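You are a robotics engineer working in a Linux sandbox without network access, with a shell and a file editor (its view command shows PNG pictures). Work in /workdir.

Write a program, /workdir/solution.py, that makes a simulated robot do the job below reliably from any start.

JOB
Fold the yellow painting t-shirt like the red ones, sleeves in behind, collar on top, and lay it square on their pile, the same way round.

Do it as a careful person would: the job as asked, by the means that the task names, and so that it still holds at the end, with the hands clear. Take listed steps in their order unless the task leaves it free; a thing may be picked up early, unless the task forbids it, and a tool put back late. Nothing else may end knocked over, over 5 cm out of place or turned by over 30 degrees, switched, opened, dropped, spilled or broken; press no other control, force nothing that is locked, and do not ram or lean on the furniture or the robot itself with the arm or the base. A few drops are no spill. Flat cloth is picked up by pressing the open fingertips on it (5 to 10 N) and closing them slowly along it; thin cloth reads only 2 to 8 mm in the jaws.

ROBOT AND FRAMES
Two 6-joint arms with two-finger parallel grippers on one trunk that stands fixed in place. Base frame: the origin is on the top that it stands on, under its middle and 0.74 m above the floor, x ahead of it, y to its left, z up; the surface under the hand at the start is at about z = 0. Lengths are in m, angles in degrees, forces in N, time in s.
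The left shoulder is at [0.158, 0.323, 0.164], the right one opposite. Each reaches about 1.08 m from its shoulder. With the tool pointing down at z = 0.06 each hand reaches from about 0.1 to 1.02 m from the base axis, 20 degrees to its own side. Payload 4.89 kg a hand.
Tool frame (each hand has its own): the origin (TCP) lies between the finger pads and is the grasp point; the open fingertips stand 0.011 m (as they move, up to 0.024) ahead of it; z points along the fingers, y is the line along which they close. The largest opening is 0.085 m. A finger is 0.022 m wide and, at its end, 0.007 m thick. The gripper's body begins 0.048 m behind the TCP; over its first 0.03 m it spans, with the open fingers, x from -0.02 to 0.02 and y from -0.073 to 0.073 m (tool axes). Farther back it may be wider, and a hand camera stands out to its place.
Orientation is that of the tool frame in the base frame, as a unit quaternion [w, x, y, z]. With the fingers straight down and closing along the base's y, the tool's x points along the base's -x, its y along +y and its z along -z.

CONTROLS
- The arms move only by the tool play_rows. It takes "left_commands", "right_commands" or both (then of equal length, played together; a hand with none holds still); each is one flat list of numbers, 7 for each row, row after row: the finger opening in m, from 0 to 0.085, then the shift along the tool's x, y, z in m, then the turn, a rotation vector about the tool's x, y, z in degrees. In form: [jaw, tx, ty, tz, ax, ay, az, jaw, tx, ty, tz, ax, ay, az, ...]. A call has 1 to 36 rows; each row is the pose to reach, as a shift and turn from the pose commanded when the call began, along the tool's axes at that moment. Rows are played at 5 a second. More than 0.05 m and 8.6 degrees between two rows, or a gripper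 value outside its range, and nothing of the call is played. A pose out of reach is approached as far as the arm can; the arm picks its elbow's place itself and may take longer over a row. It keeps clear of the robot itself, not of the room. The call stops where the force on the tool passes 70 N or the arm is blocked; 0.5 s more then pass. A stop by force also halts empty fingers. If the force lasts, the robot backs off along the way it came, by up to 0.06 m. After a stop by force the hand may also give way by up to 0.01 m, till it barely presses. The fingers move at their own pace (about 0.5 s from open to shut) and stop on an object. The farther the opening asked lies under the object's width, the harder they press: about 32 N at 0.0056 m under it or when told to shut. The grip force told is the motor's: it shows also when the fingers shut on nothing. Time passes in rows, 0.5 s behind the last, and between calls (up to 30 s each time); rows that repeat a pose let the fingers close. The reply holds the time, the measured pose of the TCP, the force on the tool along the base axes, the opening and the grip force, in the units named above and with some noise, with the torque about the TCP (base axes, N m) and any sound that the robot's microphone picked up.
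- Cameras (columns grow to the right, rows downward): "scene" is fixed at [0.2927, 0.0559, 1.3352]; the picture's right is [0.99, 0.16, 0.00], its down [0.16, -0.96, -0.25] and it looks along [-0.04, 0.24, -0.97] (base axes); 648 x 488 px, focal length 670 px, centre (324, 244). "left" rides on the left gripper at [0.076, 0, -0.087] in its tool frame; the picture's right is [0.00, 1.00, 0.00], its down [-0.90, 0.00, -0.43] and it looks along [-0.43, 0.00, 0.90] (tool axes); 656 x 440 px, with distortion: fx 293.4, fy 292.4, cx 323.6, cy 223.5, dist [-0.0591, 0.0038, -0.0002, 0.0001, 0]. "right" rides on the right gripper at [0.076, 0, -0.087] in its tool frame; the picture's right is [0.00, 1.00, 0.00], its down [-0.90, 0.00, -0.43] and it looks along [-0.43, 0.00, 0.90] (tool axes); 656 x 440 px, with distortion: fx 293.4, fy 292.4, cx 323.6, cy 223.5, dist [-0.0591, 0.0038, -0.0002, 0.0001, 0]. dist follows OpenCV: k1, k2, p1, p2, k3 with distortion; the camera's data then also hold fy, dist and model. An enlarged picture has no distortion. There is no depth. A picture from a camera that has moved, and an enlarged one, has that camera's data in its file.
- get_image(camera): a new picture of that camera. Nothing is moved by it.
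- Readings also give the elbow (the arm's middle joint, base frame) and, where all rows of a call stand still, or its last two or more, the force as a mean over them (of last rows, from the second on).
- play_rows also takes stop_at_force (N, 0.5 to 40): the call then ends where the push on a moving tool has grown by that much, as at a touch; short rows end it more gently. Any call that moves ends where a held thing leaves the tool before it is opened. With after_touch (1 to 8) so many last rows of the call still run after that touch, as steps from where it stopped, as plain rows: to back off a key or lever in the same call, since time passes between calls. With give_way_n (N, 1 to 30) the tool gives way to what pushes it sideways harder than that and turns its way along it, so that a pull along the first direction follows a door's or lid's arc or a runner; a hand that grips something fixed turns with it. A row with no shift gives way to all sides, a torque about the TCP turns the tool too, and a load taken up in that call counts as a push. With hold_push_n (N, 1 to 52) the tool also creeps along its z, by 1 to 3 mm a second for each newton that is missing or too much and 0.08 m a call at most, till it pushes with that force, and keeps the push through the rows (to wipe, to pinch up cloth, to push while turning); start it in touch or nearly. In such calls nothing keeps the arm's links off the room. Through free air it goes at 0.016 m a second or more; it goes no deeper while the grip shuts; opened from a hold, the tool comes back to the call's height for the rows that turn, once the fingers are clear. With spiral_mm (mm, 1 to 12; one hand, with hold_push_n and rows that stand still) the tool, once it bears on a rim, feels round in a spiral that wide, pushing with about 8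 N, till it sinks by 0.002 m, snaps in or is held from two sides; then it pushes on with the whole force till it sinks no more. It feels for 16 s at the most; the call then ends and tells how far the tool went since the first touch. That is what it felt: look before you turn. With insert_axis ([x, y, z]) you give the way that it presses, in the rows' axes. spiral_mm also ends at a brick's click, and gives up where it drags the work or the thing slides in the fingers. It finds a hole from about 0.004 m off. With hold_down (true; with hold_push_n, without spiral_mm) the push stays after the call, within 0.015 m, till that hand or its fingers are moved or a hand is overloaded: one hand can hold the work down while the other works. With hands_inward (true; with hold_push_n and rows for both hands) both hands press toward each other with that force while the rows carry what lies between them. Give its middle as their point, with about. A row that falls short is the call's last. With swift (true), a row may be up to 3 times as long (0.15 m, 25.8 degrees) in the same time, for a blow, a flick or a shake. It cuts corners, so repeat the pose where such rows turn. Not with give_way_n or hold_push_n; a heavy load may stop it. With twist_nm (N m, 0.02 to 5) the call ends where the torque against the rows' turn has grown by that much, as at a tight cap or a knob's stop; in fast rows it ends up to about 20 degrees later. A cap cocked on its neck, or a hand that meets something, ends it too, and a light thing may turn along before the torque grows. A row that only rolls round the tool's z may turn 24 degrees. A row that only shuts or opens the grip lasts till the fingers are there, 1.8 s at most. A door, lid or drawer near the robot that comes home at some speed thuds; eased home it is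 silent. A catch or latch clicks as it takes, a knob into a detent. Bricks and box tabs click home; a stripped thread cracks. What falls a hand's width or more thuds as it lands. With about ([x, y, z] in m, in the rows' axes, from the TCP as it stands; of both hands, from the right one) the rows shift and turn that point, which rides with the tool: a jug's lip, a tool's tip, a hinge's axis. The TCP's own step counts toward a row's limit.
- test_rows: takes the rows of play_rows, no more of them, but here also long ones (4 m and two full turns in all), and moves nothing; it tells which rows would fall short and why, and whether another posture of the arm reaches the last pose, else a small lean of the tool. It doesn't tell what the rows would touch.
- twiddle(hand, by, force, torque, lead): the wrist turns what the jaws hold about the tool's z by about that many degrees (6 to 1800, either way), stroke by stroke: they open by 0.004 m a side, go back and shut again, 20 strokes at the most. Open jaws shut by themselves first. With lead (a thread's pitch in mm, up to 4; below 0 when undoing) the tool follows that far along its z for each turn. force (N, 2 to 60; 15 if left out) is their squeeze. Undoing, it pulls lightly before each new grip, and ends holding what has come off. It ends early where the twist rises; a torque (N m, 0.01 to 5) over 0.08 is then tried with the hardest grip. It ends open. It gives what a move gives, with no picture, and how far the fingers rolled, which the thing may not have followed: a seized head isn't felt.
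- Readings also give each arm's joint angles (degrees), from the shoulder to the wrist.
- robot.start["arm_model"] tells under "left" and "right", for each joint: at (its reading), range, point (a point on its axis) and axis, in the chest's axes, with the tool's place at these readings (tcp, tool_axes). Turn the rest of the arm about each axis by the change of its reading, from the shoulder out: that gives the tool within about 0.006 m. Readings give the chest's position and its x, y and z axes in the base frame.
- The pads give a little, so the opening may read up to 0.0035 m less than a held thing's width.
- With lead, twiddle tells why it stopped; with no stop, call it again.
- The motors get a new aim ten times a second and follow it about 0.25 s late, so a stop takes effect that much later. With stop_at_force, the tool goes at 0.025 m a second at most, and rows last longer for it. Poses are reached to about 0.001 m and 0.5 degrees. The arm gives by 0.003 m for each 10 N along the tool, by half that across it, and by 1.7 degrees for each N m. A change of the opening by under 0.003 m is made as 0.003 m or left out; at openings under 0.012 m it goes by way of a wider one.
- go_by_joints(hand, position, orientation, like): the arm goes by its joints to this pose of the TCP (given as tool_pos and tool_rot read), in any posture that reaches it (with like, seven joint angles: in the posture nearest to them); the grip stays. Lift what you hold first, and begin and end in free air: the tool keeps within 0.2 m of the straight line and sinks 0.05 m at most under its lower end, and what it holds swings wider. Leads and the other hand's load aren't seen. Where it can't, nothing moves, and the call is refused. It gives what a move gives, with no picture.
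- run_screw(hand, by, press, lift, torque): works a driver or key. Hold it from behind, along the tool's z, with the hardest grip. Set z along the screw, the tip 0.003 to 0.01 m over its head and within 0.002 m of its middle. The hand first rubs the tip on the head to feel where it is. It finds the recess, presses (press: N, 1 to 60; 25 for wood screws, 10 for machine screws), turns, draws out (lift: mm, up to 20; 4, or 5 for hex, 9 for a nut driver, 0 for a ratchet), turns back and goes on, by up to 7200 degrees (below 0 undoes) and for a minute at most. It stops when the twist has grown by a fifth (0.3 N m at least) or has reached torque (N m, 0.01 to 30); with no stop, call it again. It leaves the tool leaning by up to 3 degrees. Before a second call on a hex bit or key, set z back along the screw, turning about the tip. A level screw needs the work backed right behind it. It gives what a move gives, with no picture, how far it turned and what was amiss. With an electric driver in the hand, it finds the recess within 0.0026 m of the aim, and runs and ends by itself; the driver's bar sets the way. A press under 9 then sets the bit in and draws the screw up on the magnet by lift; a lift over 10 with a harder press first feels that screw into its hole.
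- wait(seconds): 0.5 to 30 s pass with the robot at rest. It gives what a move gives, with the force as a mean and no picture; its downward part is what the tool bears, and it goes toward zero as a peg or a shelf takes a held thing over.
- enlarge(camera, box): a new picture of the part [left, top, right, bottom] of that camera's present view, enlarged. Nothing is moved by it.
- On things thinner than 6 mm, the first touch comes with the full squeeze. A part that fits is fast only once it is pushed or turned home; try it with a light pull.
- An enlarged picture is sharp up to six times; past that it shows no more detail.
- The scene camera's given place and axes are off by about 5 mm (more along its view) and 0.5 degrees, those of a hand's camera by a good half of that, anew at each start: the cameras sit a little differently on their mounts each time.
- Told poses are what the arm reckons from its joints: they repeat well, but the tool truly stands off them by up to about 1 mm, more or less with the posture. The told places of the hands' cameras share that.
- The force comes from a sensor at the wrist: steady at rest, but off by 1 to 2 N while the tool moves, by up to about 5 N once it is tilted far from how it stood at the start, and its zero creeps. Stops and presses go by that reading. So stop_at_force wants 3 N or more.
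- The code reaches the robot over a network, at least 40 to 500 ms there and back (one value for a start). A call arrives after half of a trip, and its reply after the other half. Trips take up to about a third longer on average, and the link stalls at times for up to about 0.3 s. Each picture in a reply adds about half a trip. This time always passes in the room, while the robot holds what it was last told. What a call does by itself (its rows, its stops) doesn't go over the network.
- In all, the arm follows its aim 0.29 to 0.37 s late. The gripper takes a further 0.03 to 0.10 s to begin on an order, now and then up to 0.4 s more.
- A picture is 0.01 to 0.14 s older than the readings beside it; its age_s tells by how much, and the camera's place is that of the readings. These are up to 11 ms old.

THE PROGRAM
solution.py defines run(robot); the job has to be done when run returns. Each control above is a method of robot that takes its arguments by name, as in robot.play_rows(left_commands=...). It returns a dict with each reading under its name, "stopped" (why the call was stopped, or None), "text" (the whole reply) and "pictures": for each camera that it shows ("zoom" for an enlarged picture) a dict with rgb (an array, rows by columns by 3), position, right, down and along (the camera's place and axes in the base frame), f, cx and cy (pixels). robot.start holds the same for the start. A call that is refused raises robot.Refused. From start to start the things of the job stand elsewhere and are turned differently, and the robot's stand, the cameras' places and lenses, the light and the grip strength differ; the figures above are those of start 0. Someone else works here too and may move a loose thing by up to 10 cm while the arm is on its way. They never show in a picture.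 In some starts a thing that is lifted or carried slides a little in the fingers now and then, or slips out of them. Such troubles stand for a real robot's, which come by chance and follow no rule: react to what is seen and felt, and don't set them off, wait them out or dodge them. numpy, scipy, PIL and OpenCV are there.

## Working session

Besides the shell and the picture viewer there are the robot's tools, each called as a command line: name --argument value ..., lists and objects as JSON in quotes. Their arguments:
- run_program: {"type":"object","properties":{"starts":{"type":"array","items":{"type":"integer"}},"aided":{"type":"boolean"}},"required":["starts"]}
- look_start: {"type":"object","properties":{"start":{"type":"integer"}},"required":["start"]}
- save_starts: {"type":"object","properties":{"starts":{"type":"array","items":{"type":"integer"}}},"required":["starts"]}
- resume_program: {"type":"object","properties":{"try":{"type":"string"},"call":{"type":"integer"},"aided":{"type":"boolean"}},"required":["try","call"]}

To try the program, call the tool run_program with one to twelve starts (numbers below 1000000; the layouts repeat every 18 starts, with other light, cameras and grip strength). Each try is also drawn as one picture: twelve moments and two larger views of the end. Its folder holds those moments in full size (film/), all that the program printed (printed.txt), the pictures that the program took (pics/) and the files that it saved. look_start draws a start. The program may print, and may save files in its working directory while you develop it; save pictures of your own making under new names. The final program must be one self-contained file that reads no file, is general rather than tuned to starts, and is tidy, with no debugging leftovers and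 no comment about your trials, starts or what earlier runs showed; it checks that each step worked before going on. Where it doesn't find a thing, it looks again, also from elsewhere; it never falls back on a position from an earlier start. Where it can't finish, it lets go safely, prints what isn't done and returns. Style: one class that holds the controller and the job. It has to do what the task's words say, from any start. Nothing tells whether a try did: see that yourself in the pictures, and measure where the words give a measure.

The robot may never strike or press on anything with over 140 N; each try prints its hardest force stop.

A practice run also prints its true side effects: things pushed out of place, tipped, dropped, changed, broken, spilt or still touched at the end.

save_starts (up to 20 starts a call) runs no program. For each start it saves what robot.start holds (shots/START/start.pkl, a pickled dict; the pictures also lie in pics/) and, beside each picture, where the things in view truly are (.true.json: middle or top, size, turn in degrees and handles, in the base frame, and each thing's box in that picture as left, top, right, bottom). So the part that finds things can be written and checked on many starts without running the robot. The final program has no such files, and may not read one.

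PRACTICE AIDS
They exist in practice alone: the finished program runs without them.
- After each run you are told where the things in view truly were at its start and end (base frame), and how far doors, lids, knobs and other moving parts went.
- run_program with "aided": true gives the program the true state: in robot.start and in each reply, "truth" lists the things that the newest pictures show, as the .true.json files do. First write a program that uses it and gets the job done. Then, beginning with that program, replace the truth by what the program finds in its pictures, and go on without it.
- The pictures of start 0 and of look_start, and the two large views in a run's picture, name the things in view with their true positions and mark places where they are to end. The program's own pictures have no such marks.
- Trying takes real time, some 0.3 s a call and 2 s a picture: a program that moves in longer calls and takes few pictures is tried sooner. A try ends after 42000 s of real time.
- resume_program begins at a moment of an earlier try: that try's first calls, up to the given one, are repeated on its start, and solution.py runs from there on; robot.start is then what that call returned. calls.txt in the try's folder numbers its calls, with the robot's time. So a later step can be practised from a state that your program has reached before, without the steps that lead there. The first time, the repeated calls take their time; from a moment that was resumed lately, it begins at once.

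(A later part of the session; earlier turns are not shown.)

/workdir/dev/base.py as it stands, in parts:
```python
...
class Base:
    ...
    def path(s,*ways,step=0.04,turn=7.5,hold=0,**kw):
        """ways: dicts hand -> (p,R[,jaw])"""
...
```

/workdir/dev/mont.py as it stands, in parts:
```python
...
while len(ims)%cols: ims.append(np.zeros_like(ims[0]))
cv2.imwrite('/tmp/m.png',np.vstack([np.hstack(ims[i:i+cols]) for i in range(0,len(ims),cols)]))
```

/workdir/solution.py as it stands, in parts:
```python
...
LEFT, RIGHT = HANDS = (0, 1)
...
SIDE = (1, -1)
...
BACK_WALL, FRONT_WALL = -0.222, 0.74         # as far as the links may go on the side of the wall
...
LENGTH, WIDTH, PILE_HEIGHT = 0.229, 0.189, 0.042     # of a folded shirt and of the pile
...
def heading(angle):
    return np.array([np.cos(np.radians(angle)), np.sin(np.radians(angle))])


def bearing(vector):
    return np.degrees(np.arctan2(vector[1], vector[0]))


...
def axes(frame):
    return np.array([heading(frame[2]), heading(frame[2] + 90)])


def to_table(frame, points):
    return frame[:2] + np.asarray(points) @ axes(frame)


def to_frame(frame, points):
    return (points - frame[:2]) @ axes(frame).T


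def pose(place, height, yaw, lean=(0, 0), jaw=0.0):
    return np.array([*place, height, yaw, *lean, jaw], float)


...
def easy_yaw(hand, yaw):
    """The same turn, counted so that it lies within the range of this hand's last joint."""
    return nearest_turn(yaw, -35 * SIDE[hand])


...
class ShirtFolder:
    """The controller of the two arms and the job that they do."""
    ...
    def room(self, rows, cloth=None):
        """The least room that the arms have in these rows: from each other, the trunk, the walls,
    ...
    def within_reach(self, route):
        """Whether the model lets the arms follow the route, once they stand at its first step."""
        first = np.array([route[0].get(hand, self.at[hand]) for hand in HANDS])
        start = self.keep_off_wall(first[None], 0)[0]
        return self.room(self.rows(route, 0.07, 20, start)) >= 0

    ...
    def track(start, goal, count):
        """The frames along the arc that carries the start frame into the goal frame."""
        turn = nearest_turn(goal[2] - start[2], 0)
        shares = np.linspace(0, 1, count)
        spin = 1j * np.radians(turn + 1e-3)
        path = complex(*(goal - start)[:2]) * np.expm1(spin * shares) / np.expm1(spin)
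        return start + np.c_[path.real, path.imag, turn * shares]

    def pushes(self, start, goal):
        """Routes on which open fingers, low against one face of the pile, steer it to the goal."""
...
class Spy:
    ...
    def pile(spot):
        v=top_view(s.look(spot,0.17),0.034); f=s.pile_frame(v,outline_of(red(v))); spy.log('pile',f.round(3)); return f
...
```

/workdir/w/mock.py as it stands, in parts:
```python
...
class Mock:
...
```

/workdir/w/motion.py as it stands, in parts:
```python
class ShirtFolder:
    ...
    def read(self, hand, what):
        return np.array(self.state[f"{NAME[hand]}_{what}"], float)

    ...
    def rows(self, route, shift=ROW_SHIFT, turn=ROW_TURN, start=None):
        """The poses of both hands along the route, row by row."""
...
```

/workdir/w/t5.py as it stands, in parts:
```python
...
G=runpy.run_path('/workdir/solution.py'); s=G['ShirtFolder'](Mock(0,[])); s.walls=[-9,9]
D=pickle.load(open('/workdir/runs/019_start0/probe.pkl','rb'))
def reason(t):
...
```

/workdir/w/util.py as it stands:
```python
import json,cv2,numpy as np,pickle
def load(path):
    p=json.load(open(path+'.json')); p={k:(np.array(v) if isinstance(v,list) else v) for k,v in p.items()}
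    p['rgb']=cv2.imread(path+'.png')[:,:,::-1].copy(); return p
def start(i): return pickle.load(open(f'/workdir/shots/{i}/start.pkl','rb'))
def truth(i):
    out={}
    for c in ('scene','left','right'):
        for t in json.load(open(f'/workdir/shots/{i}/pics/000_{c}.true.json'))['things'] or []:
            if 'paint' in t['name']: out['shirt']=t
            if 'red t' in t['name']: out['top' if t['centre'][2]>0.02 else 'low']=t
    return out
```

```bash
cd /workdir/w && cat > m.py <<'EOF'
import sys,glob,cv2,numpy as np,os
# m.py run cols width [picture name patterns]
d=sorted(glob.glob('/workdir/runs/'+(sys.argv[1] if sys.argv[1]!='-' else '')+'*'))[-1]; cols=int(sys.argv[2]); w=int(sys.argv[3]); fs=[]
for p in sys.argv[4:] or ['*']: fs+=sorted(glob.glob(f'{d}/{p}.png' if '/' in p else f'{d}/pics/{p}.png'))
ims=[]
for f in fs:
    im=cv2.imread(f); h=int(w*0.68); k=min(w/im.shape[1],h/im.shape[0])
    im=cv2.resize(im,None,fx=k,fy=k,interpolation=cv2.INTER_AREA if k<1 else cv2.INTER_CUBIC)
    c=np.zeros((h,w,3),np.uint8); c[:min(h,im.shape[0]),:min(w,im.shape[1])]=im[:h,:w]
    cv2.putText(c,os.path.basename(f)[:-4],(3,14),0,0.5,(255,0,255),1); ims.append(c)
while len(ims)%cols: ims.append(np.zeros_like(ims[0]))
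cv2.imwrite('/tmp/m.png',np.vstack([np.hstack(ims[i:i+cols]) for i in range(0,len(ims),cols)]))
EOF
cat $(ls -d ../runs/*|tail -1)/log.txt | cut -c1-220; python3 m.py - 4 450
```

```text
[170.0|   2|  2] rows 11 l[0.369 0.43  0.302] F[0.4, 0.3, -0.3] w0.0853 r[ 0.42  -0.42   0.224] F[0.0, 0.4, -0.5] w0.0304  
[170.0|   3|  3] get_image left
[170.0|   3|  3]    own [[0.468, -0.015, 0.012], [0.461, 0.016, 0.007], [0.428, 0.015, 0.012], [0.401, 0.019, 0.016]] neck [0.511, 0.012, 0.002] open 0.3 top 0.049
[170.0|   3|  3]    red [0.31, 0.433, 0.031] -5.0
[170.0|   3|  3]    red [0.3, 0.435, 0.01] -7.0
[170.0|   3|  3] pile [3.10000e-01 4.31000e-01 3.55851e+02]
[173.8|   5|  5] rows 13 l[0.321 0.571 0.11 ] F[0.0, 0.2, -0.2] w0.0853 r[ 0.42  -0.42   0.224] F[0.0, 0.6, -0.7] w0.0304  
[175.0|   6|  6] rows 2 l[0.321 0.566 0.023] F[0.0, 1.1, 0.3] w0.0853  
[179.3|  12|  7] rows 18 l[0.338 0.355 0.019] F[0.4, 1.4, -0.3] w0.0853  
[180.7|  14|  8] rows 3 l[0.335 0.394 0.11 ] F[0.2, 0.9, -0.3] w0.0853  
[184.6|  17| 10] rows 15 l[0.402 0.25  0.304] F[0.1, 0.5, -0.3] w0.0853  
[184.6|  17| 11] get_image left
[184.6|  17| 11]    own [[0.468, -0.015, 0.012], [0.461, 0.016, 0.007], [0.428, 0.015, 0.012], [0.401, 0.019, 0.016]] neck [0.511, 0.012, 0.002] open 0.3 top 0.049
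[184.6|  17| 11]    red [0.344, 0.254, 0.031] 6.0
[184.6|  17| 11]    red [0.333, 0.245, 0.01] 5.0
[184.6|  17| 11] pile [0.343 0.251 7.182]
[187.2|  19| 13] rows 7 l[ 0.457 -0.001  0.304] F[-0.6, 0.2, -0.7] w0.0853  
[187.2|  20| 14] get_image left
[187.2|  20| 14]    own [[0.468, -0.015, 0.012], [0.461, 0.016, 0.007], [0.428, 0.015, 0.012], [0.401, 0.019, 0.016]] neck [0.511, 0.012, 0.002] open 0.3 top 0.049
[187.2|  20| 14]    red [0.344, 0.254, 0.031] 6.0
[187.2|  20| 14]    red [0.333, 0.245, 0.01] 5.0
[187.2|  20| 14] {0: array([ 3.02e-01,  7.60e-02,  0.00e+00, -9.00e+01,  0.00e+00,  0.00e+00,
        4.70e-02]), 1: array([ 3.02e-01, -6.60e-02,  0.00e+00,  9.00e+01,  0.00e+00,  0.00e+00,
        4.70e-02])} 0.07100000000000001
[191.0|  22| 16] rows 14 l[0.302 0.076 0.103] F[0.2, 0.5, 0.7] w0.0473 r[ 0.301 -0.067  0.104] F[0.1, 0.1, 0.4] w0.0473  
[192.6|  33| 17] rows 4 l[0.303 0.076 0.027] F[1.6, 1.8, 10.5] w0.0484 r[ 0.302 -0.066  0.028] F[0.8, -1.8, 8.6] w0.0484  
[194.8|  69| 18] rows 7 l[0.311 0.076 0.031] F[-3.4, -0.8, 12.8] w0.0073 r[ 0.309 -0.066  0.031] F[-3.5, 0.3, 12.0] w0.0083  
[194.8|  69| 18] True
[199.7| 136| 19] rows 21 l[0.235 0.312 0.295] F[-0.7, -1.2, -1.5] w0.0068 r[0.252 0.165 0.296] F[0.4, 1.5, -0.2] w0.0073  
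[203.7| 190| 20] rows 15 l[0.426 0.334 0.082] F[-1.3, 0.7, 0.4] w0.0068 r[0.442 0.192 0.082] F[-0.9, 0.0, 1.7] w0.0073  
[203.7| 193| 21] get_image left
[203.7| 193| 21]    own [[0.293, 0.195, 0.05], [0.287, 0.276, 0.047], [0.284, 0.256, 0.054], [0.312, 0.256, 0.051]] neck [0.225, 0.247, 0.039] open 0.31 top 0.084
[203.7| 193| 21]    red [0.344, 0.254, 0.031] 6.0
[203.7| 193| 21]    red [0.333, 0.245, 0.01] 5.0
[205.8| 215| 22] rows 6 l[0.476 0.34  0.132] F[0.0, 1.1, -0.8] w0.0296 r[0.492 0.198 0.132] F[0.0, 0.1, -0.7] w0.0304  
[209.9| 218| 24] rows 16 l[0.4   0.251 0.305] F[-0.8, 0.3, -0.7] w0.0853 r[ 0.419 -0.42   0.224] F[0.1, 0.2, -0.1] w0.0299  
[209.9| 218| 25] get_image left
[209.9| 218| 25]    own [[0.293, 0.194, 0.05], [0.287, 0.275, 0.047], [0.284, 0.255, 0.053], [0.311, 0.255, 0.051]] neck [0.225, 0.247, 0.039] open 0.33 top 0.075
[209.9| 218| 25]    red [0.344, 0.254, 0.031] 6.0
[209.9| 218| 25]    red [0.333, 0.245, 0.01] 5.0
[209.9| 219| 26] enlarge left
[213.2| 221| 28] rows 11 l[0.45  0.6   0.324] F[-0.7, -0.1, 0.1] w0.0853 r[ 0.501 -0.036  0.097] F[-1.6, 1.7, 1.2] w0.0853  
[213.2| 222| 29] get_image right
[213.2| 222| 29]    own [[0.293, 0.194, 0.05], [0.287, 0.275, 0.047], [0.284, 0.255, 0.053], [0.311, 0.255, 0.051]] neck [0.225, 0.247, 0.039] open 0.33 top 0.075
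[213.2| 222| 29]    red [0.344, 0.254, 0.031] 6.0
[213.2| 222| 29]    red [0.333, 0.245, 0.01] 5.0
[217.3| 225| 31] rows 15 l[0.36  0.112 0.11 ] F[-1.1, 1.1, -0.4] w0.0853 r[ 0.421 -0.421  0.224] F[-0.3, 0.0, -0.2] w0.0853  
[218.4| 226| 32] rows 2 l[0.36  0.118 0.022] F[-0.8, 0.7, 0.2] w0.0853  
[222.8| 260| 33] rows 18 l[0.302 0.327 0.018] F[-0.4, -0.8, -1.4] w0.0853  
[224.3| 263| 34] rows 3 l[0.299 0.287 0.11 ] F[-0.8, 0.7, -1.0] w0.0853  
[228.2| 266| 36] rows 15 l[0.367 0.432 0.305] F[-0.3, 0.2, -1.3] w0.0853  
[228.2| 266| 37] get_image left
[228.2| 266| 37]    own [[0.253, 0.389, 0.05], [0.265, 0.469, 0.047], [0.258, 0.45, 0.053], [0.285, 0.444, 0.051]] neck [0.198, 0.454, 0.039] open 0.33 top 0.075
[228.2| 266| 37]    red [0.316, 0.435, 0.031] -7.0
[228.2| 266| 37]    red [0.307, 0.438, 0.01] -7.0
```

View /tmp/m.png

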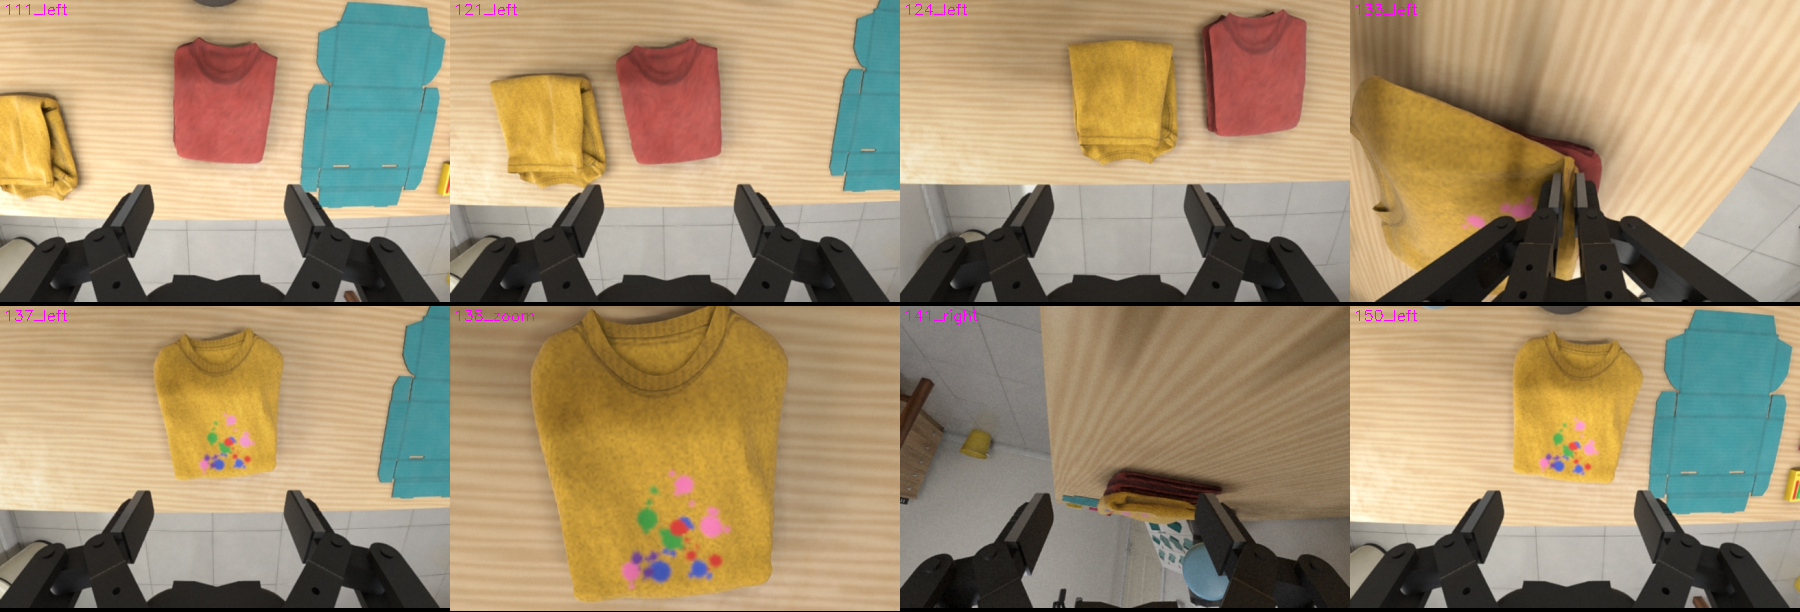

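```bash
cd /workdir/w && cat > t7.py <<'EOF'
from mock import *; import time
G=runpy.run_path('/workdir/solution.py'); globals().update({k:v for k,v in G.items() if k[0]!='_'}); s=ShirtFolder(Mock(0,[]))
def P(pile,facing,a,h,style,half=0.07):
    near=LEFT if pile[1]>0 else RIGHT; f,e=axes(pile)*facing; o={}
    for hand in HANDS:
        o[hand]=pose(pile[:2]+(a-LENGTH/2)*facing*f+SIDE[hand]*half*e,PILE_HEIGHT+h,easy_yaw(hand,bearing(f)-90*SIDE[hand]),style[0]*f+style[1 if hand==near else 2]*SIDE[hand]*e)
    return o
def cloth(pile,a,h):
    return np.array([[[*to_table(pile,(a*u-LENGTH/2,w)),PILE_HEIGHT+0.015+u*h,0.03] for u in np.linspace(0,1,6) for w in(-0.08,-0.04,0,0.04,0.08)]])
def ok(pile,facing,a,h,st):
    o=P(pile,facing,a,h,st); return s.room(np.array([[o[0],o[1]]]),cloth(pile,a,h))>=0.005
HANG=[(p,a,b) for p in (20,35,50,0) for a,b in((5,5),(-5,20),(-20,40))]
END=[(p,a,b) for p in (10,0,25,-15,45) for a,b in((5,5),(-5,20),(-15,35))]
def styles(pile,facing):
    b=next((st for st in END if ok(pile,facing,0.203,0.016,st)),None)
    a=b and next((st for st in HANG if ok(pile,facing,0,0.22,st)),None)
    return a and (a,b)
def slidable(a,b,facing):
    if np.allclose(a,b): return True,0,0
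    fr=s.track(a,b,9); step=to_frame(a,s.track(a,b,200)[1,:2]); skew=(bearing(step)+45)%90-45; bend=np.radians(b[2]-a[2])/(199*np.linalg.norm(step))
    if abs(skew)>SK or abs(bend)>2.5: return False,skew,bend
    box=np.array([(x,y) for x in np.linspace(-1,1,5) for y in np.linspace(-1,1,5)])*[LENGTH/2,WIDTH/2]
    pts=np.vstack([to_table(f,box) for f in fr[1:]]); d0=min(np.linalg.norm(to_table(a,box)-arm['base'][:2],axis=1).min() for arm in s.arms)
    if min(np.linalg.norm(pts-arm['base'][:2],axis=1).min() for arm in s.arms)<min(0.11,d0) or np.abs(pts[:,1]).min()<0.125 or pts[:,0].max()>(0.58 if facing>0 else 0.7): return False,skew,bend
    return any(s.within_reach(r) for r in s.pushes(a,b)) and any(s.within_reach(r) for r in s.pushes(b,a)),skew,bend
SK=float(sys.argv[1])
for i in map(int,sys.argv[2:]):
    t=time.time(); T=truth(i)['top']; pile=np.array([*T['centre'][:2],T['yaw']-90]); facing=1 if heading(pile[2])[0]>0 else -1
    s.walls=[BACK_WALL,9] if facing>0 else [-9,FRONT_WALL]
    goals=[np.array([x,y*np.sign(pile[1]),pile[2]+a]) for x in np.arange(0.32,0.56,0.03) for y in np.arange(0.24,0.5,0.04) for a in(0,-12,12,-24,24,-36,36)]
    goals=[pile]+sorted(goals,key=lambda g:np.linalg.norm((g-pile)*[1,1,0.004])); n=0
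    for g in goals:
        r=slidable(pile,g,facing)
        if not r[0]: continue
        st=styles(g,facing)
        if st: print(i,pile,g.round(2),np.round(r[1:],1),st,round(time.time()-t,1),flush=True); n+=1
        if n==3 or (n and g is pile): break
    if not n: print(i,'NONE')
EOF
(python3 t7.py 25 0 1 2 4 5 6 8 9 3 > /tmp/a.txt &  python3 t7.py 25 10 12 13 14 15 16 17 7 11 > /tmp/b.txt; wait); cat /tmp/a.txt /tmp/b.txt
```

```text
0 [ 0.31   0.433 -5.   ] [ 0.31  0.43 -5.  ] [0 0] ((50, -20, 40), (10, 5, 5)) 0.0
1 [  0.325   0.494 -29.   ] [  0.32   0.49 -29.  ] [0 0] ((50, 5, 5), (10, 5, 5)) 0.0
2 [ 0.321  0.476 23.   ] [ 0.32  0.48 23.  ] [0 0] ((35, -20, 40), (10, -15, 35)) 0.0
4 [0.428 0.465 3.   ] [0.43 0.46 3.  ] [0 0] ((20, -5, 20), (10, -5, 20)) 0.0
5 [0.292 0.461 3.   ] [0.32 0.4  3.  ] [21.7  0. ] ((35, -20, 40), (10, 5, 5)) 0.1
5 [0.292 0.461 3.   ] [0.32 0.36 3.  ] [12.5  0. ] ((35, -20, 40), (10, 5, 5)) 0.4
5 [0.292 0.461 3.   ] [ 0.32  0.36 -9.  ] [18.5 -2. ] ((35, -20, 40), (10, 5, 5)) 0.4
6 [ 0.297  0.518 21.   ] [ 0.3   0.52 21.  ] [0 0] ((35, -20, 40), (10, -15, 35)) 0.0
8 [0.392 0.479 2.   ] [0.39 0.48 2.  ] [0 0] ((20, -5, 20), (10, -5, 20)) 0.0
9 [ 0.336  0.504 19.   ] [ 0.34  0.5  19.  ] [0 0] ((20, -20, 40), (10, -15, 35)) 0.0
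3 NONE
10 [  0.313   0.511 -24.   ] [  0.31   0.51 -24.  ] [0 0] ((50, 5, 5), (10, 5, 5)) 0.0
12 [  0.33    0.444 -16.   ] [  0.33   0.44 -16.  ] [0 0] ((35, -5, 20), (10, 5, 5)) 0.0
13 [ 0.294  0.497 18.   ] [ 0.32  0.44 18.  ] [6.5 0. ] ((35, -20, 40), (10, -5, 20)) 0.0
13 [ 0.294  0.497 18.   ] [ 0.32  0.4  18.  ] [-3.  0.] ((35, -20, 40), (10, 5, 5)) 0.1
13 [ 0.294  0.497 18.   ] [0.32 0.4  6.  ] [ 3.  -2.1] ((35, -20, 40), (10, 5, 5)) 0.1
14 [ 0.324  0.462 27.   ] [ 0.32  0.46 27.  ] [0 0] ((35, -20, 40), (10, -15, 35)) 0.0
15 [ 0.369  0.607 33.   ] [ 0.41  0.48 33.  ] [-15.1   0. ] ((20, -20, 40), (-15, -5, 20)) 0.0
15 [ 0.369  0.607 33.   ] [ 0.38  0.48 21.  ] [-22.1  -1.6] ((20, -5, 20), (10, -15, 35)) 0.1
15 [ 0.369  0.607 33.   ] [ 0.41  0.48 21.  ] [-9.1 -1.6] ((20, -5, 20), (0, -15, 35)) 0.1
16 [  0.387   0.447 -21.   ] [  0.39   0.45 -21.  ] [0 0] ((20, -5, 20), (10, 5, 5)) 0.0
17 [0.352 0.467 3.   ] [0.35 0.47 3.  ] [0 0] ((20, -5, 20), (10, -5, 20)) 0.0
7 [   0.255   -0.633 -157.   ] [   0.38   -0.48 -145.  ] [21.8  1.1] ((20, 5, 5), (25, 5, 5)) 0.0
7 [   0.255   -0.633 -157.   ] [   0.35   -0.48 -133.  ] [23.2  2.3] ((20, 5, 5), (45, 5, 5)) 0.1
7 [   0.255   -0.633 -157.   ] [   0.38   -0.48 -133.  ] [15.8  2.1] ((20, 5, 5), (45, 5, 5)) 0.1
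11 [   0.239   -0.676 -152.   ] [   0.38   -0.48 -140.  ] [20.3  0.9] ((20, 5, 5), (45, 5, 5)) 0.1
11 [   0.239   -0.676 -152.   ] [   0.38   -0.48 -128.  ] [14.3  1.7] ((20, 5, 5), (45, 5, 5)) 0.1
11 [   0.239   -0.676 -152.   ] [   0.41   -0.48 -140.  ] [14.9  0.8] ((20, 5, 5), (25, -5, 20)) 0.2
```

```bash
cd /workdir/w && python3 t7.py 30 3; python3 t7.py 37 3; cat > t8.py <<'EOF'
import sys; sys.argv=['',25]
exec(open('t7.py').read()); from dbg import why
pile=np.array([0.269,-0.588,-178]); s.walls=[-9,FRONT_WALL]
for y in np.arange(-0.24,-0.55,-0.04):
    print(round(y,2),[''.join('x' if styles(np.array([x,y,-178+a]),-1) else '.' for a in(-36,-24,-12,0,12,24,36)) for x in np.arange(0.32,0.56,0.03)])
for g in ([0.41,-0.28,-190],[0.44,-0.28,-202]):
  for a,b in((pile,np.array(g)),(np.array(g),pile)):
    print(slidable(a,b,-1))
    for r in list(s.pushes(a,b))[::3]:
        first=np.array([r[0][0],r[0][1]]); print(why(s,G,s.rows(r,0.07,20,first)))
EOF
python3 t8.py
```

```text
3 NONE
3 [   0.269   -0.588 -178.   ] [   0.35   -0.32 -142.  ] [-36.7   2.2] ((20, 5, 5), (25, 5, 5)) 4.3
-0.24 ['xxxxxxx', 'xxxxxxx', 'xxxxxxx', 'xxxxxxx', 'xxxxxxx', 'xxxxxxx', '.xxxxxx', '..xxxxx', '..xxxxx']
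-0.28 ['xxxxxxx', 'xxxxxxx', 'xxxxxxx', 'xxxxxxx', 'xxxxxxx', 'xxxxxxx', '.xxxxxx', '..xxxxx', '...xxxx']
-0.32 ['xxxxxxx', 'xxxxxxx', 'xxxxxxx', 'xxxxxxx', '.xxxxxx', '.xxxxxx', '.xxxxxx', '..xxxxx', '...xxxx']
-0.36 ['xxxxxxx', 'xxxxxxx', 'xxxxxxx', '.xxxxxx', '.xxxxxx', '.xxxxxx', '..xxxxx', '..xxxxx', '...xxxx']
-0.4 ['xxxxxx.', 'xxxxxxx', '.xxxxxx', '.xxxxxx', '.xxxxxx', '..xxxxx', '..xxxxx', '...xxxx', '...xxxx']
-0.44 ['.xxxxx.', '.xxxxxx', '.xxxxxx', '..xxxxx', '..xxxxx', '..xxxxx', '...xxxx', '...xxxx', '....xxx']
-0.48 ['.xxxx..', '..xxxxx', '..xxxxx', '..xxxxx', '...xxxx', '...xxxx', '...xxxx', '....xxx', '....xxx']
-0.52 ['..xxxx.', '..xxxxx', '...xxxx', '...xxxx', '...xxxx', '....xxx', '....xxx', '....xxx', '.....xx']
(False, np.float64(-20.6285859332432), np.float64(-0.6171600827180769))
{0: {'reach': [], 'rear': (-0.151), 'post': (0.129), 'front': (0.465), 'low': (0.204), 'own': (0.259), 'ownw': (0.229), 'lean': (0.0)}, 1: {'reach': [], 'rear': (-0.135), 'post': (0.107), 'front': (0.416), 'low': (-0.002), 'own': (0.097), 'ownw': (0.088), 'lean': (4.0)}, 'gap': (0.335)}
{0: {'reach': [], 'rear': (-0.151), 'post': (0.129), 'front': (0.465), 'low': (0.204), 'own': (0.259), 'ownw': (0.229), 'lean': (0.0)}, 1: {'reach': [0, 1, 2, 3], 'rear': (-0.135), 'post': (0.107), 'front': (0.416), 'low': (-0.002), 'own': (0.132), 'ownw': (0.088), 'lean': (4.0)}, 'gap': (0.335)}
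{0: {'reach': [0, 1, 2, 3, 4, 5, 6, 7, 8, 9, 10, 11, 12, 13, 14], 'rear': (-0.044), 'post': (-0.067), 'front': (0.483), 'low': (-0.002), 'own': (0.349), 'ownw': (0.322), 'lean': (4.0)}, 1: {'reach': [], 'rear': (-0.15), 'post': (0.129), 'front': (0.465), 'low': (0.204), 'own': (0.259), 'ownw': (0.229), 'lean': (0.0)}, 'gap': (-0.057)}
{0: {'reach': [0, 1, 2, 3, 4, 5, 6, 7, 8, 9, 10, 11, 12, 13, 14], 'rear': (-0.044), 'post': (-0.067), 'front': (0.483), 'low': (-0.002), 'own': (0.385), 'ownw': (0.322), 'lean': (4.0)}, 1: {'reach': [], 'rear': (-0.15), 'post': (0.129), 'front': (0.465), 'low': (0.204), 'own': (0.259), 'ownw': (0.229), 'lean': (0.0)}, 'gap': (-0.057)}
(False, np.float64(-20.568284425706153), np.float64(0.6171597064570676))
{0: {'reach': [], 'rear': (-0.151), 'post': (0.129), 'front': (0.465), 'low': (0.204), 'own': (0.259), 'ownw': (0.229), 'lean': (0.0)}, 1: {'reach': [10, 11, 12], 'rear': (-0.283), 'post': (0.123), 'front': (0.501), 'low': (-0.002), 'own': (0.072), 'ownw': (-0.018), 'lean': (4.0)}, 'gap': (0.333)}
{0: {'reach': [], 'rear': (-0.151), 'post': (0.129), 'front': (0.465), 'low': (0.204), 'own': (0.259), 'ownw': (0.229), 'lean': (0.0)}, 1: {'reach': [10, 11, 12], 'rear': (-0.283), 'post': (0.123), 'front': (0.501), 'low': (-0.002), 'own': (0.072), 'ownw': (-0.018), 'lean': (4.0)}, 'gap': (0.333)}
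{0: {'reach': [], 'rear': (-0.017), 'post': (-0.024), 'front': (0.507), 'low': (-0.002), 'own': (0.359), 'ownw': (0.288), 'lean': (4.0)}, 1: {'reach': [], 'rear': (-0.15), 'post': (0.129), 'front': (0.465), 'low': (0.204), 'own': (0.259), 'ownw': (0.229), 'lean': (0.0)}, 'gap': (0.015)}
{0: {'reach': [], 'rear': (-0.017), 'post': (-0.024), 'front': (0.507), 'low': (-0.002), 'own': (0.359), 'ownw': (0.288), 'lean': (4.0)}, 1: {'reach': [], 'rear': (-0.15), 'post': (0.129), 'front': (0.465), 'low': (0.204), 'own': (0.259), 'ownw': (0.229), 'lean': (0.0)}, 'gap': (0.015)}
(False, np.float64(-19.099606077769224), np.float64(-1.1803603486913257))
{0: {'reach': [], 'rear': (-0.151), 'post': (0.129), 'front': (0.465), 'low': (0.204), 'own': (0.259), 'ownw': (0.229), 'lean': (0.0)}, 1: {'reach': [], 'rear': (-0.155), 'post': (0.085), 'front': (0.425), 'low': (-0.002), 'own': (0.086), 'ownw': (0.07), 'lean': (8.0)}, 'gap': (0.314)}
{0: {'reach': [], 'rear': (-0.151), 'post': (0.129), 'front': (0.465), 'low': (0.204), 'own': (0.259), 'ownw': (0.229), 'lean': (0.0)}, 1: {'reach': [0, 1, 2, 3], 'rear': (-0.155), 'post': (0.085), 'front': (0.419), 'low': (-0.002), 'own': (0.117), 'ownw': (0.07), 'lean': (8.0)}, 'gap': (0.314)}
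{0: {'reach': [0, 1, 2, 3, 4, 5, 6, 7, 8, 9, 10, 11, 12, 13, 14], 'rear': (-0.045), 'post': (-0.067), 'front': (0.473), 'low': (-0.002), 'own': (0.354), 'ownw': (0.303), 'lean': (8.0)}, 1: {'reach': [], 'rear': (-0.15), 'post': (0.129), 'front': (0.465), 'low': (0.204), 'own': (0.259), 'ownw': (0.229), 'lean': (0.0)}, 'gap': (-0.045)}
{0: {'reach': [0, 1, 2, 3, 4, 5, 6, 7, 8, 9, 10, 11, 12, 13, 14], 'rear': (-0.045), 'post': (-0.067), 'front': (0.473), 'low': (-0.002), 'own': (0.377), 'ownw': (0.303), 'lean': (8.0)}, 1: {'reach': [], 'rear': (-0.15), 'post': (0.129), 'front': (0.465), 'low': (0.204), 'own': (0.259), 'ownw': (0.229), 'lean': (0.0)}, 'gap': (-0.045)}
(False, np.float64(-18.9790030626926), np.float64(1.1803589062717161))
{0: {'reach': [], 'rear': (-0.151), 'post': (0.129), 'front': (0.465), 'low': (0.204), 'own': (0.259), 'ownw': (0.229), 'lean': (0.0)}, 1: {'reach': [10, 11, 12], 'rear': (-0.293), 'post': (0.121), 'front': (0.571), 'low': (-0.002), 'own': (0.064), 'ownw': (-0.024), 'lean': (8.0)}, 'gap': (0.329)}
{0: {'reach': [], 'rear': (-0.151), 'post': (0.129), 'front': (0.465), 'low': (0.204), 'own': (0.259), 'ownw': (0.229), 'lean': (0.0)}, 1: {'reach': [10, 11, 12], 'rear': (-0.293), 'post': (0.121), 'front': (0.571), 'low': (-0.002), 'own': (0.064), 'ownw': (-0.024), 'lean': (8.0)}, 'gap': (0.329)}
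{0: {'reach': [], 'rear': (-0.02), 'post': (-0.027), 'front': (0.571), 'low': (-0.002), 'own': (0.364), 'ownw': (0.297), 'lean': (8.0)}, 1: {'reach': [], 'rear': (-0.15), 'post': (0.129), 'front': (0.465), 'low': (0.204), 'own': (0.259), 'ownw': (0.229), 'lean': (0.0)}, 'gap': (0.01)}
{0: {'reach': [], 'rear': (-0.02), 'post': (-0.027), 'front': (0.571), 'low': (-0.002), 'own': (0.364), 'ownw': (0.297), 'lean': (8.0)}, 1: {'reach': [], 'rear': (-0.15), 'post': (0.129), 'front': (0.465), 'low': (0.204), 'own': (0.259), 'ownw': (0.229), 'lean': (0.0)}, 'gap': (0.01)}
```

```bash
cd /workdir/w; wc -l *.py; cat head.py
```

```text
    7 dbg.py
  175 head.py
   12 m.py
   37 mock.py
  151 motion.py
  184 motion2.py
   26 shim.py
   15 t1.py
   29 t2.py
    9 t3.py
    5 t4.py
   28 t5.py
   11 t6.py
   38 t7.py
   10 t8.py
   12 util.py
   27 x1.py
   23 x2.py
  799 total
"""Fold the yellow t-shirt like the red ones and lay it square on their pile.

The shirt is opened out by its corners, laid face down, folded in at the sides and up from the
hem. Both hands then lift it by that last fold and lay it on the pile, which brings the collar
out on top. A pile that the two hands cannot work over is slid closer first and back afterwards.

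A hand's pose is [x, y, z, yaw, lean x, lean y, jaw]: the place of its shut fingertips, its turn
about the vertical, the way and angle by which its body leans from the upright, and its opening.
A step maps hands to poses, and a route is a list of steps. A frame is [x, y, angle] on the table.
"""
import itertools

import cv2
import numpy as np
from scipy.optimize import least_squares
from scipy.spatial import cKDTree
from scipy.spatial.transform import Rotation

LEFT, RIGHT = HANDS = (0, 1)
NAME = ("left", "right")
SIDE = (1, -1)
X, Y = np.eye(2)

OPEN = 0.085
TIP = 0.024                                  # from the TCP to the shut fingertips
CAMERA = np.array([0.076, 0.0, -0.087])      # in the tool frame
DOWN = np.diag([-1.0, 1.0, -1.0])
ROW_SHIFT, ROW_TURN, CALL_ROWS = 0.049, 8.4, 36
BACK_WALL, FRONT_WALL = -0.222, 0.74         # as far as the links may go on the side of the wall
TRAVEL_HEIGHT, HOVER_HEIGHT = 0.13, 0.08

VIEW_ORIGIN, VIEW_CELLS, CELL = np.array([-0.06, -0.9]), (400, 900), 0.002

LENGTH, WIDTH, PILE_HEIGHT = 0.229, 0.189, 0.042     # of a folded shirt and of the pile


def mirrored(*edges):
    """Points along the given edges (from, to, count) and along their mirror images."""
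    half = np.vstack([np.linspace(*edge) for edge in edges])
    return np.vstack([half, half * [1, -1]])


# The flat shirt without its sleeves, from the hem; a folded one, from its middle toward the fold.
FLAT_SHAPE = mirrored(((0, 0.01), (0, 0.14), 8), ((0.02, 0.1515), (0.21, 0.1515), 12),
                      ((0.378, 0.13), (0.415, 0.06), 7), ((0.419, 0.03), (0.415, 0.01), 2))
PILE_SHAPE = mirrored(((0.111, 0.005), (0.108, 0.065), 7), ((0.09, 0.083), (-0.07, 0.088), 12),
                      ((-0.086, 0.075), (-0.1, 0.048), 3), ((-0.095, 0.035), (-0.09, 0.005), 3))


def unit(vector):
    return vector / np.linalg.norm(vector, axis=-1, keepdims=True)


def heading(angle):
    return np.array([np.cos(np.radians(angle)), np.sin(np.radians(angle))])


def bearing(vector):
    return np.degrees(np.arctan2(vector[1], vector[0]))


def nearest_turn(angle, to):
    return (angle - to + 180) % 360 - 180 + to


def axes(frame):
    return np.array([heading(frame[2]), heading(frame[2] + 90)])


def to_table(frame, points):
    return frame[:2] + np.asarray(points) @ axes(frame)


def to_frame(frame, points):
    return (points - frame[:2]) @ axes(frame).T


def pose(place, height, yaw, lean=(0, 0), jaw=0.0):
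    return np.array([*place, height, yaw, *lean, jaw], float)


def shifted(start, by=(0, 0), rise=0.0, lean=(0, 0), jaw=None):
    return pose(start[:2] + by, start[2] + rise, start[3], start[4:6] + lean,
                start[6] if jaw is None else jaw)


def at_height(start, height):
    return shifted(start, rise=height - start[2])


def easy_yaw(hand, yaw):
    """The same turn, counted so that it lies within the range of this hand's last joint."""
    return nearest_turn(yaw, -35 * SIDE[hand])


def tool_frames(poses):
    """TCP positions and tool orientations for an array of poses."""
    tilt = Rotation.from_rotvec(np.c_[-poses[:, 5], poses[:, 4], 0 * poses[:, 4]], degrees=True)
    turns = (tilt * Rotation.from_euler("z", poses[:, 3:4], degrees=True)).as_matrix() @ DOWN
    return poses[:, :3] - TIP * turns[:, :, 2], turns


def arm_sizes(model, chest):
    """The base point and the link lengths of an arm, from the robot's own description."""
    point, axis = np.array(model["point"]), unit(np.array(model["axis"]) + 1e-12)
    across = unit(point[1] - point[0])
    return dict(base=point[0] + chest, shoulder=(point[1] - point[0]) @ across,
                upper=np.linalg.norm(np.cross(point[3] - point[1], across)),
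                fore=np.linalg.norm(np.cross(point[4] - point[3], across)),
                offset=(point[5] - point[0]) @ across, wrist=abs((point[6] - point[5]) @ axis[5]),
                hand=abs((model["tcp"] - point[5]) @ axis[6]))


def top_view(picture, height):
    """The picture as the level plane at that height would look from straight above."""
    cells = np.indices(VIEW_CELLS).transpose(1, 2, 0) * CELL + VIEW_ORIGIN
    rays = np.dstack([cells, np.full(VIEW_CELLS, height)]) - picture["position"]
    depth = np.maximum(rays @ picture["along"], 1e-3)
    u, v = rays @ picture["right"] / depth, rays @ picture["down"] / depth
    radius2 = np.minimum(u * u + v * v, 4)
    dist = picture.get("dist")
    k1, k2 = (0, 0) if dist is None else dist[:2]
    scale = 1 + radius2 * (k1 + radius2 * k2)
    column = picture["cx"] - 0.5 + picture["f"] * u * scale
    row = picture["cy"] - 0.5 + picture.get("fy", picture["f"]) * v * scale
    maps = [np.clip(m, -9, 9999).astype(np.float32) for m in (column, row)]
    view = cv2.remap(np.ascontiguousarray(picture["rgb"]), *maps, cv2.INTER_LINEAR)
    return cv2.GaussianBlur(view.astype(np.float32), (0, 0), 0.8) + 4


def yellow(view):
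    red, green, blue = view.transpose(2, 0, 1)
    return (np.log(green / blue) > 0.58) & (red > green) & (green > 25)


def red(view):
    return (np.log(view[..., 0] / view[..., 1]) > 0.45) & ~yellow(view) & (view[..., 0] > 25)


def area(outline):
    return cv2.contourArea(outline.astype(np.float32))


def middle(outline):
    moments = cv2.moments((1000 * outline).astype(np.float32))
    return np.array([moments["m10"], moments["m01"]]) / moments["m00"] / 1000


def outline_of(mask, least=0.006):
    """The outline of the largest patch on the table, or None if none has the least area."""
    mask = cv2.morphologyEx(mask.astype(np.uint8), cv2.MORPH_CLOSE, np.ones((3, 3), np.uint8))
    contours = cv2.findContours(mask, cv2.RETR_EXTERNAL, cv2.CHAIN_APPROX_NONE)[0]
    outlines = [VIEW_ORIGIN + CELL * contour[:, 0, ::-1] for contour in contours]
    outlines = [o for o in outlines if area(o) > least and middle(o)[0] < 0.62]
    return max(outlines, key=area, default=None)


def inside(outline):
    """The cells of a top view that lie within the outline."""
    cells = np.round((outline - VIEW_ORIGIN) / CELL).astype(np.int32)[:, ::-1]
    return cv2.fillPoly(np.zeros(VIEW_CELLS, np.uint8), [cells], 1) > 0


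def fit(shape, outline, frame):
    """The frame near the given one in which the shape lies best on the outline, and its gaps."""
    tree = cKDTree(outline)

    def gaps(trial):
        return tree.query(to_table(trial, shape))[0]

    for scale in (0.03, 0.006):
        frame = least_squares(gaps, frame, loss="cauchy", f_scale=scale, x_scale=[1, 1, 250]).x
    return frame, gaps(frame)
```

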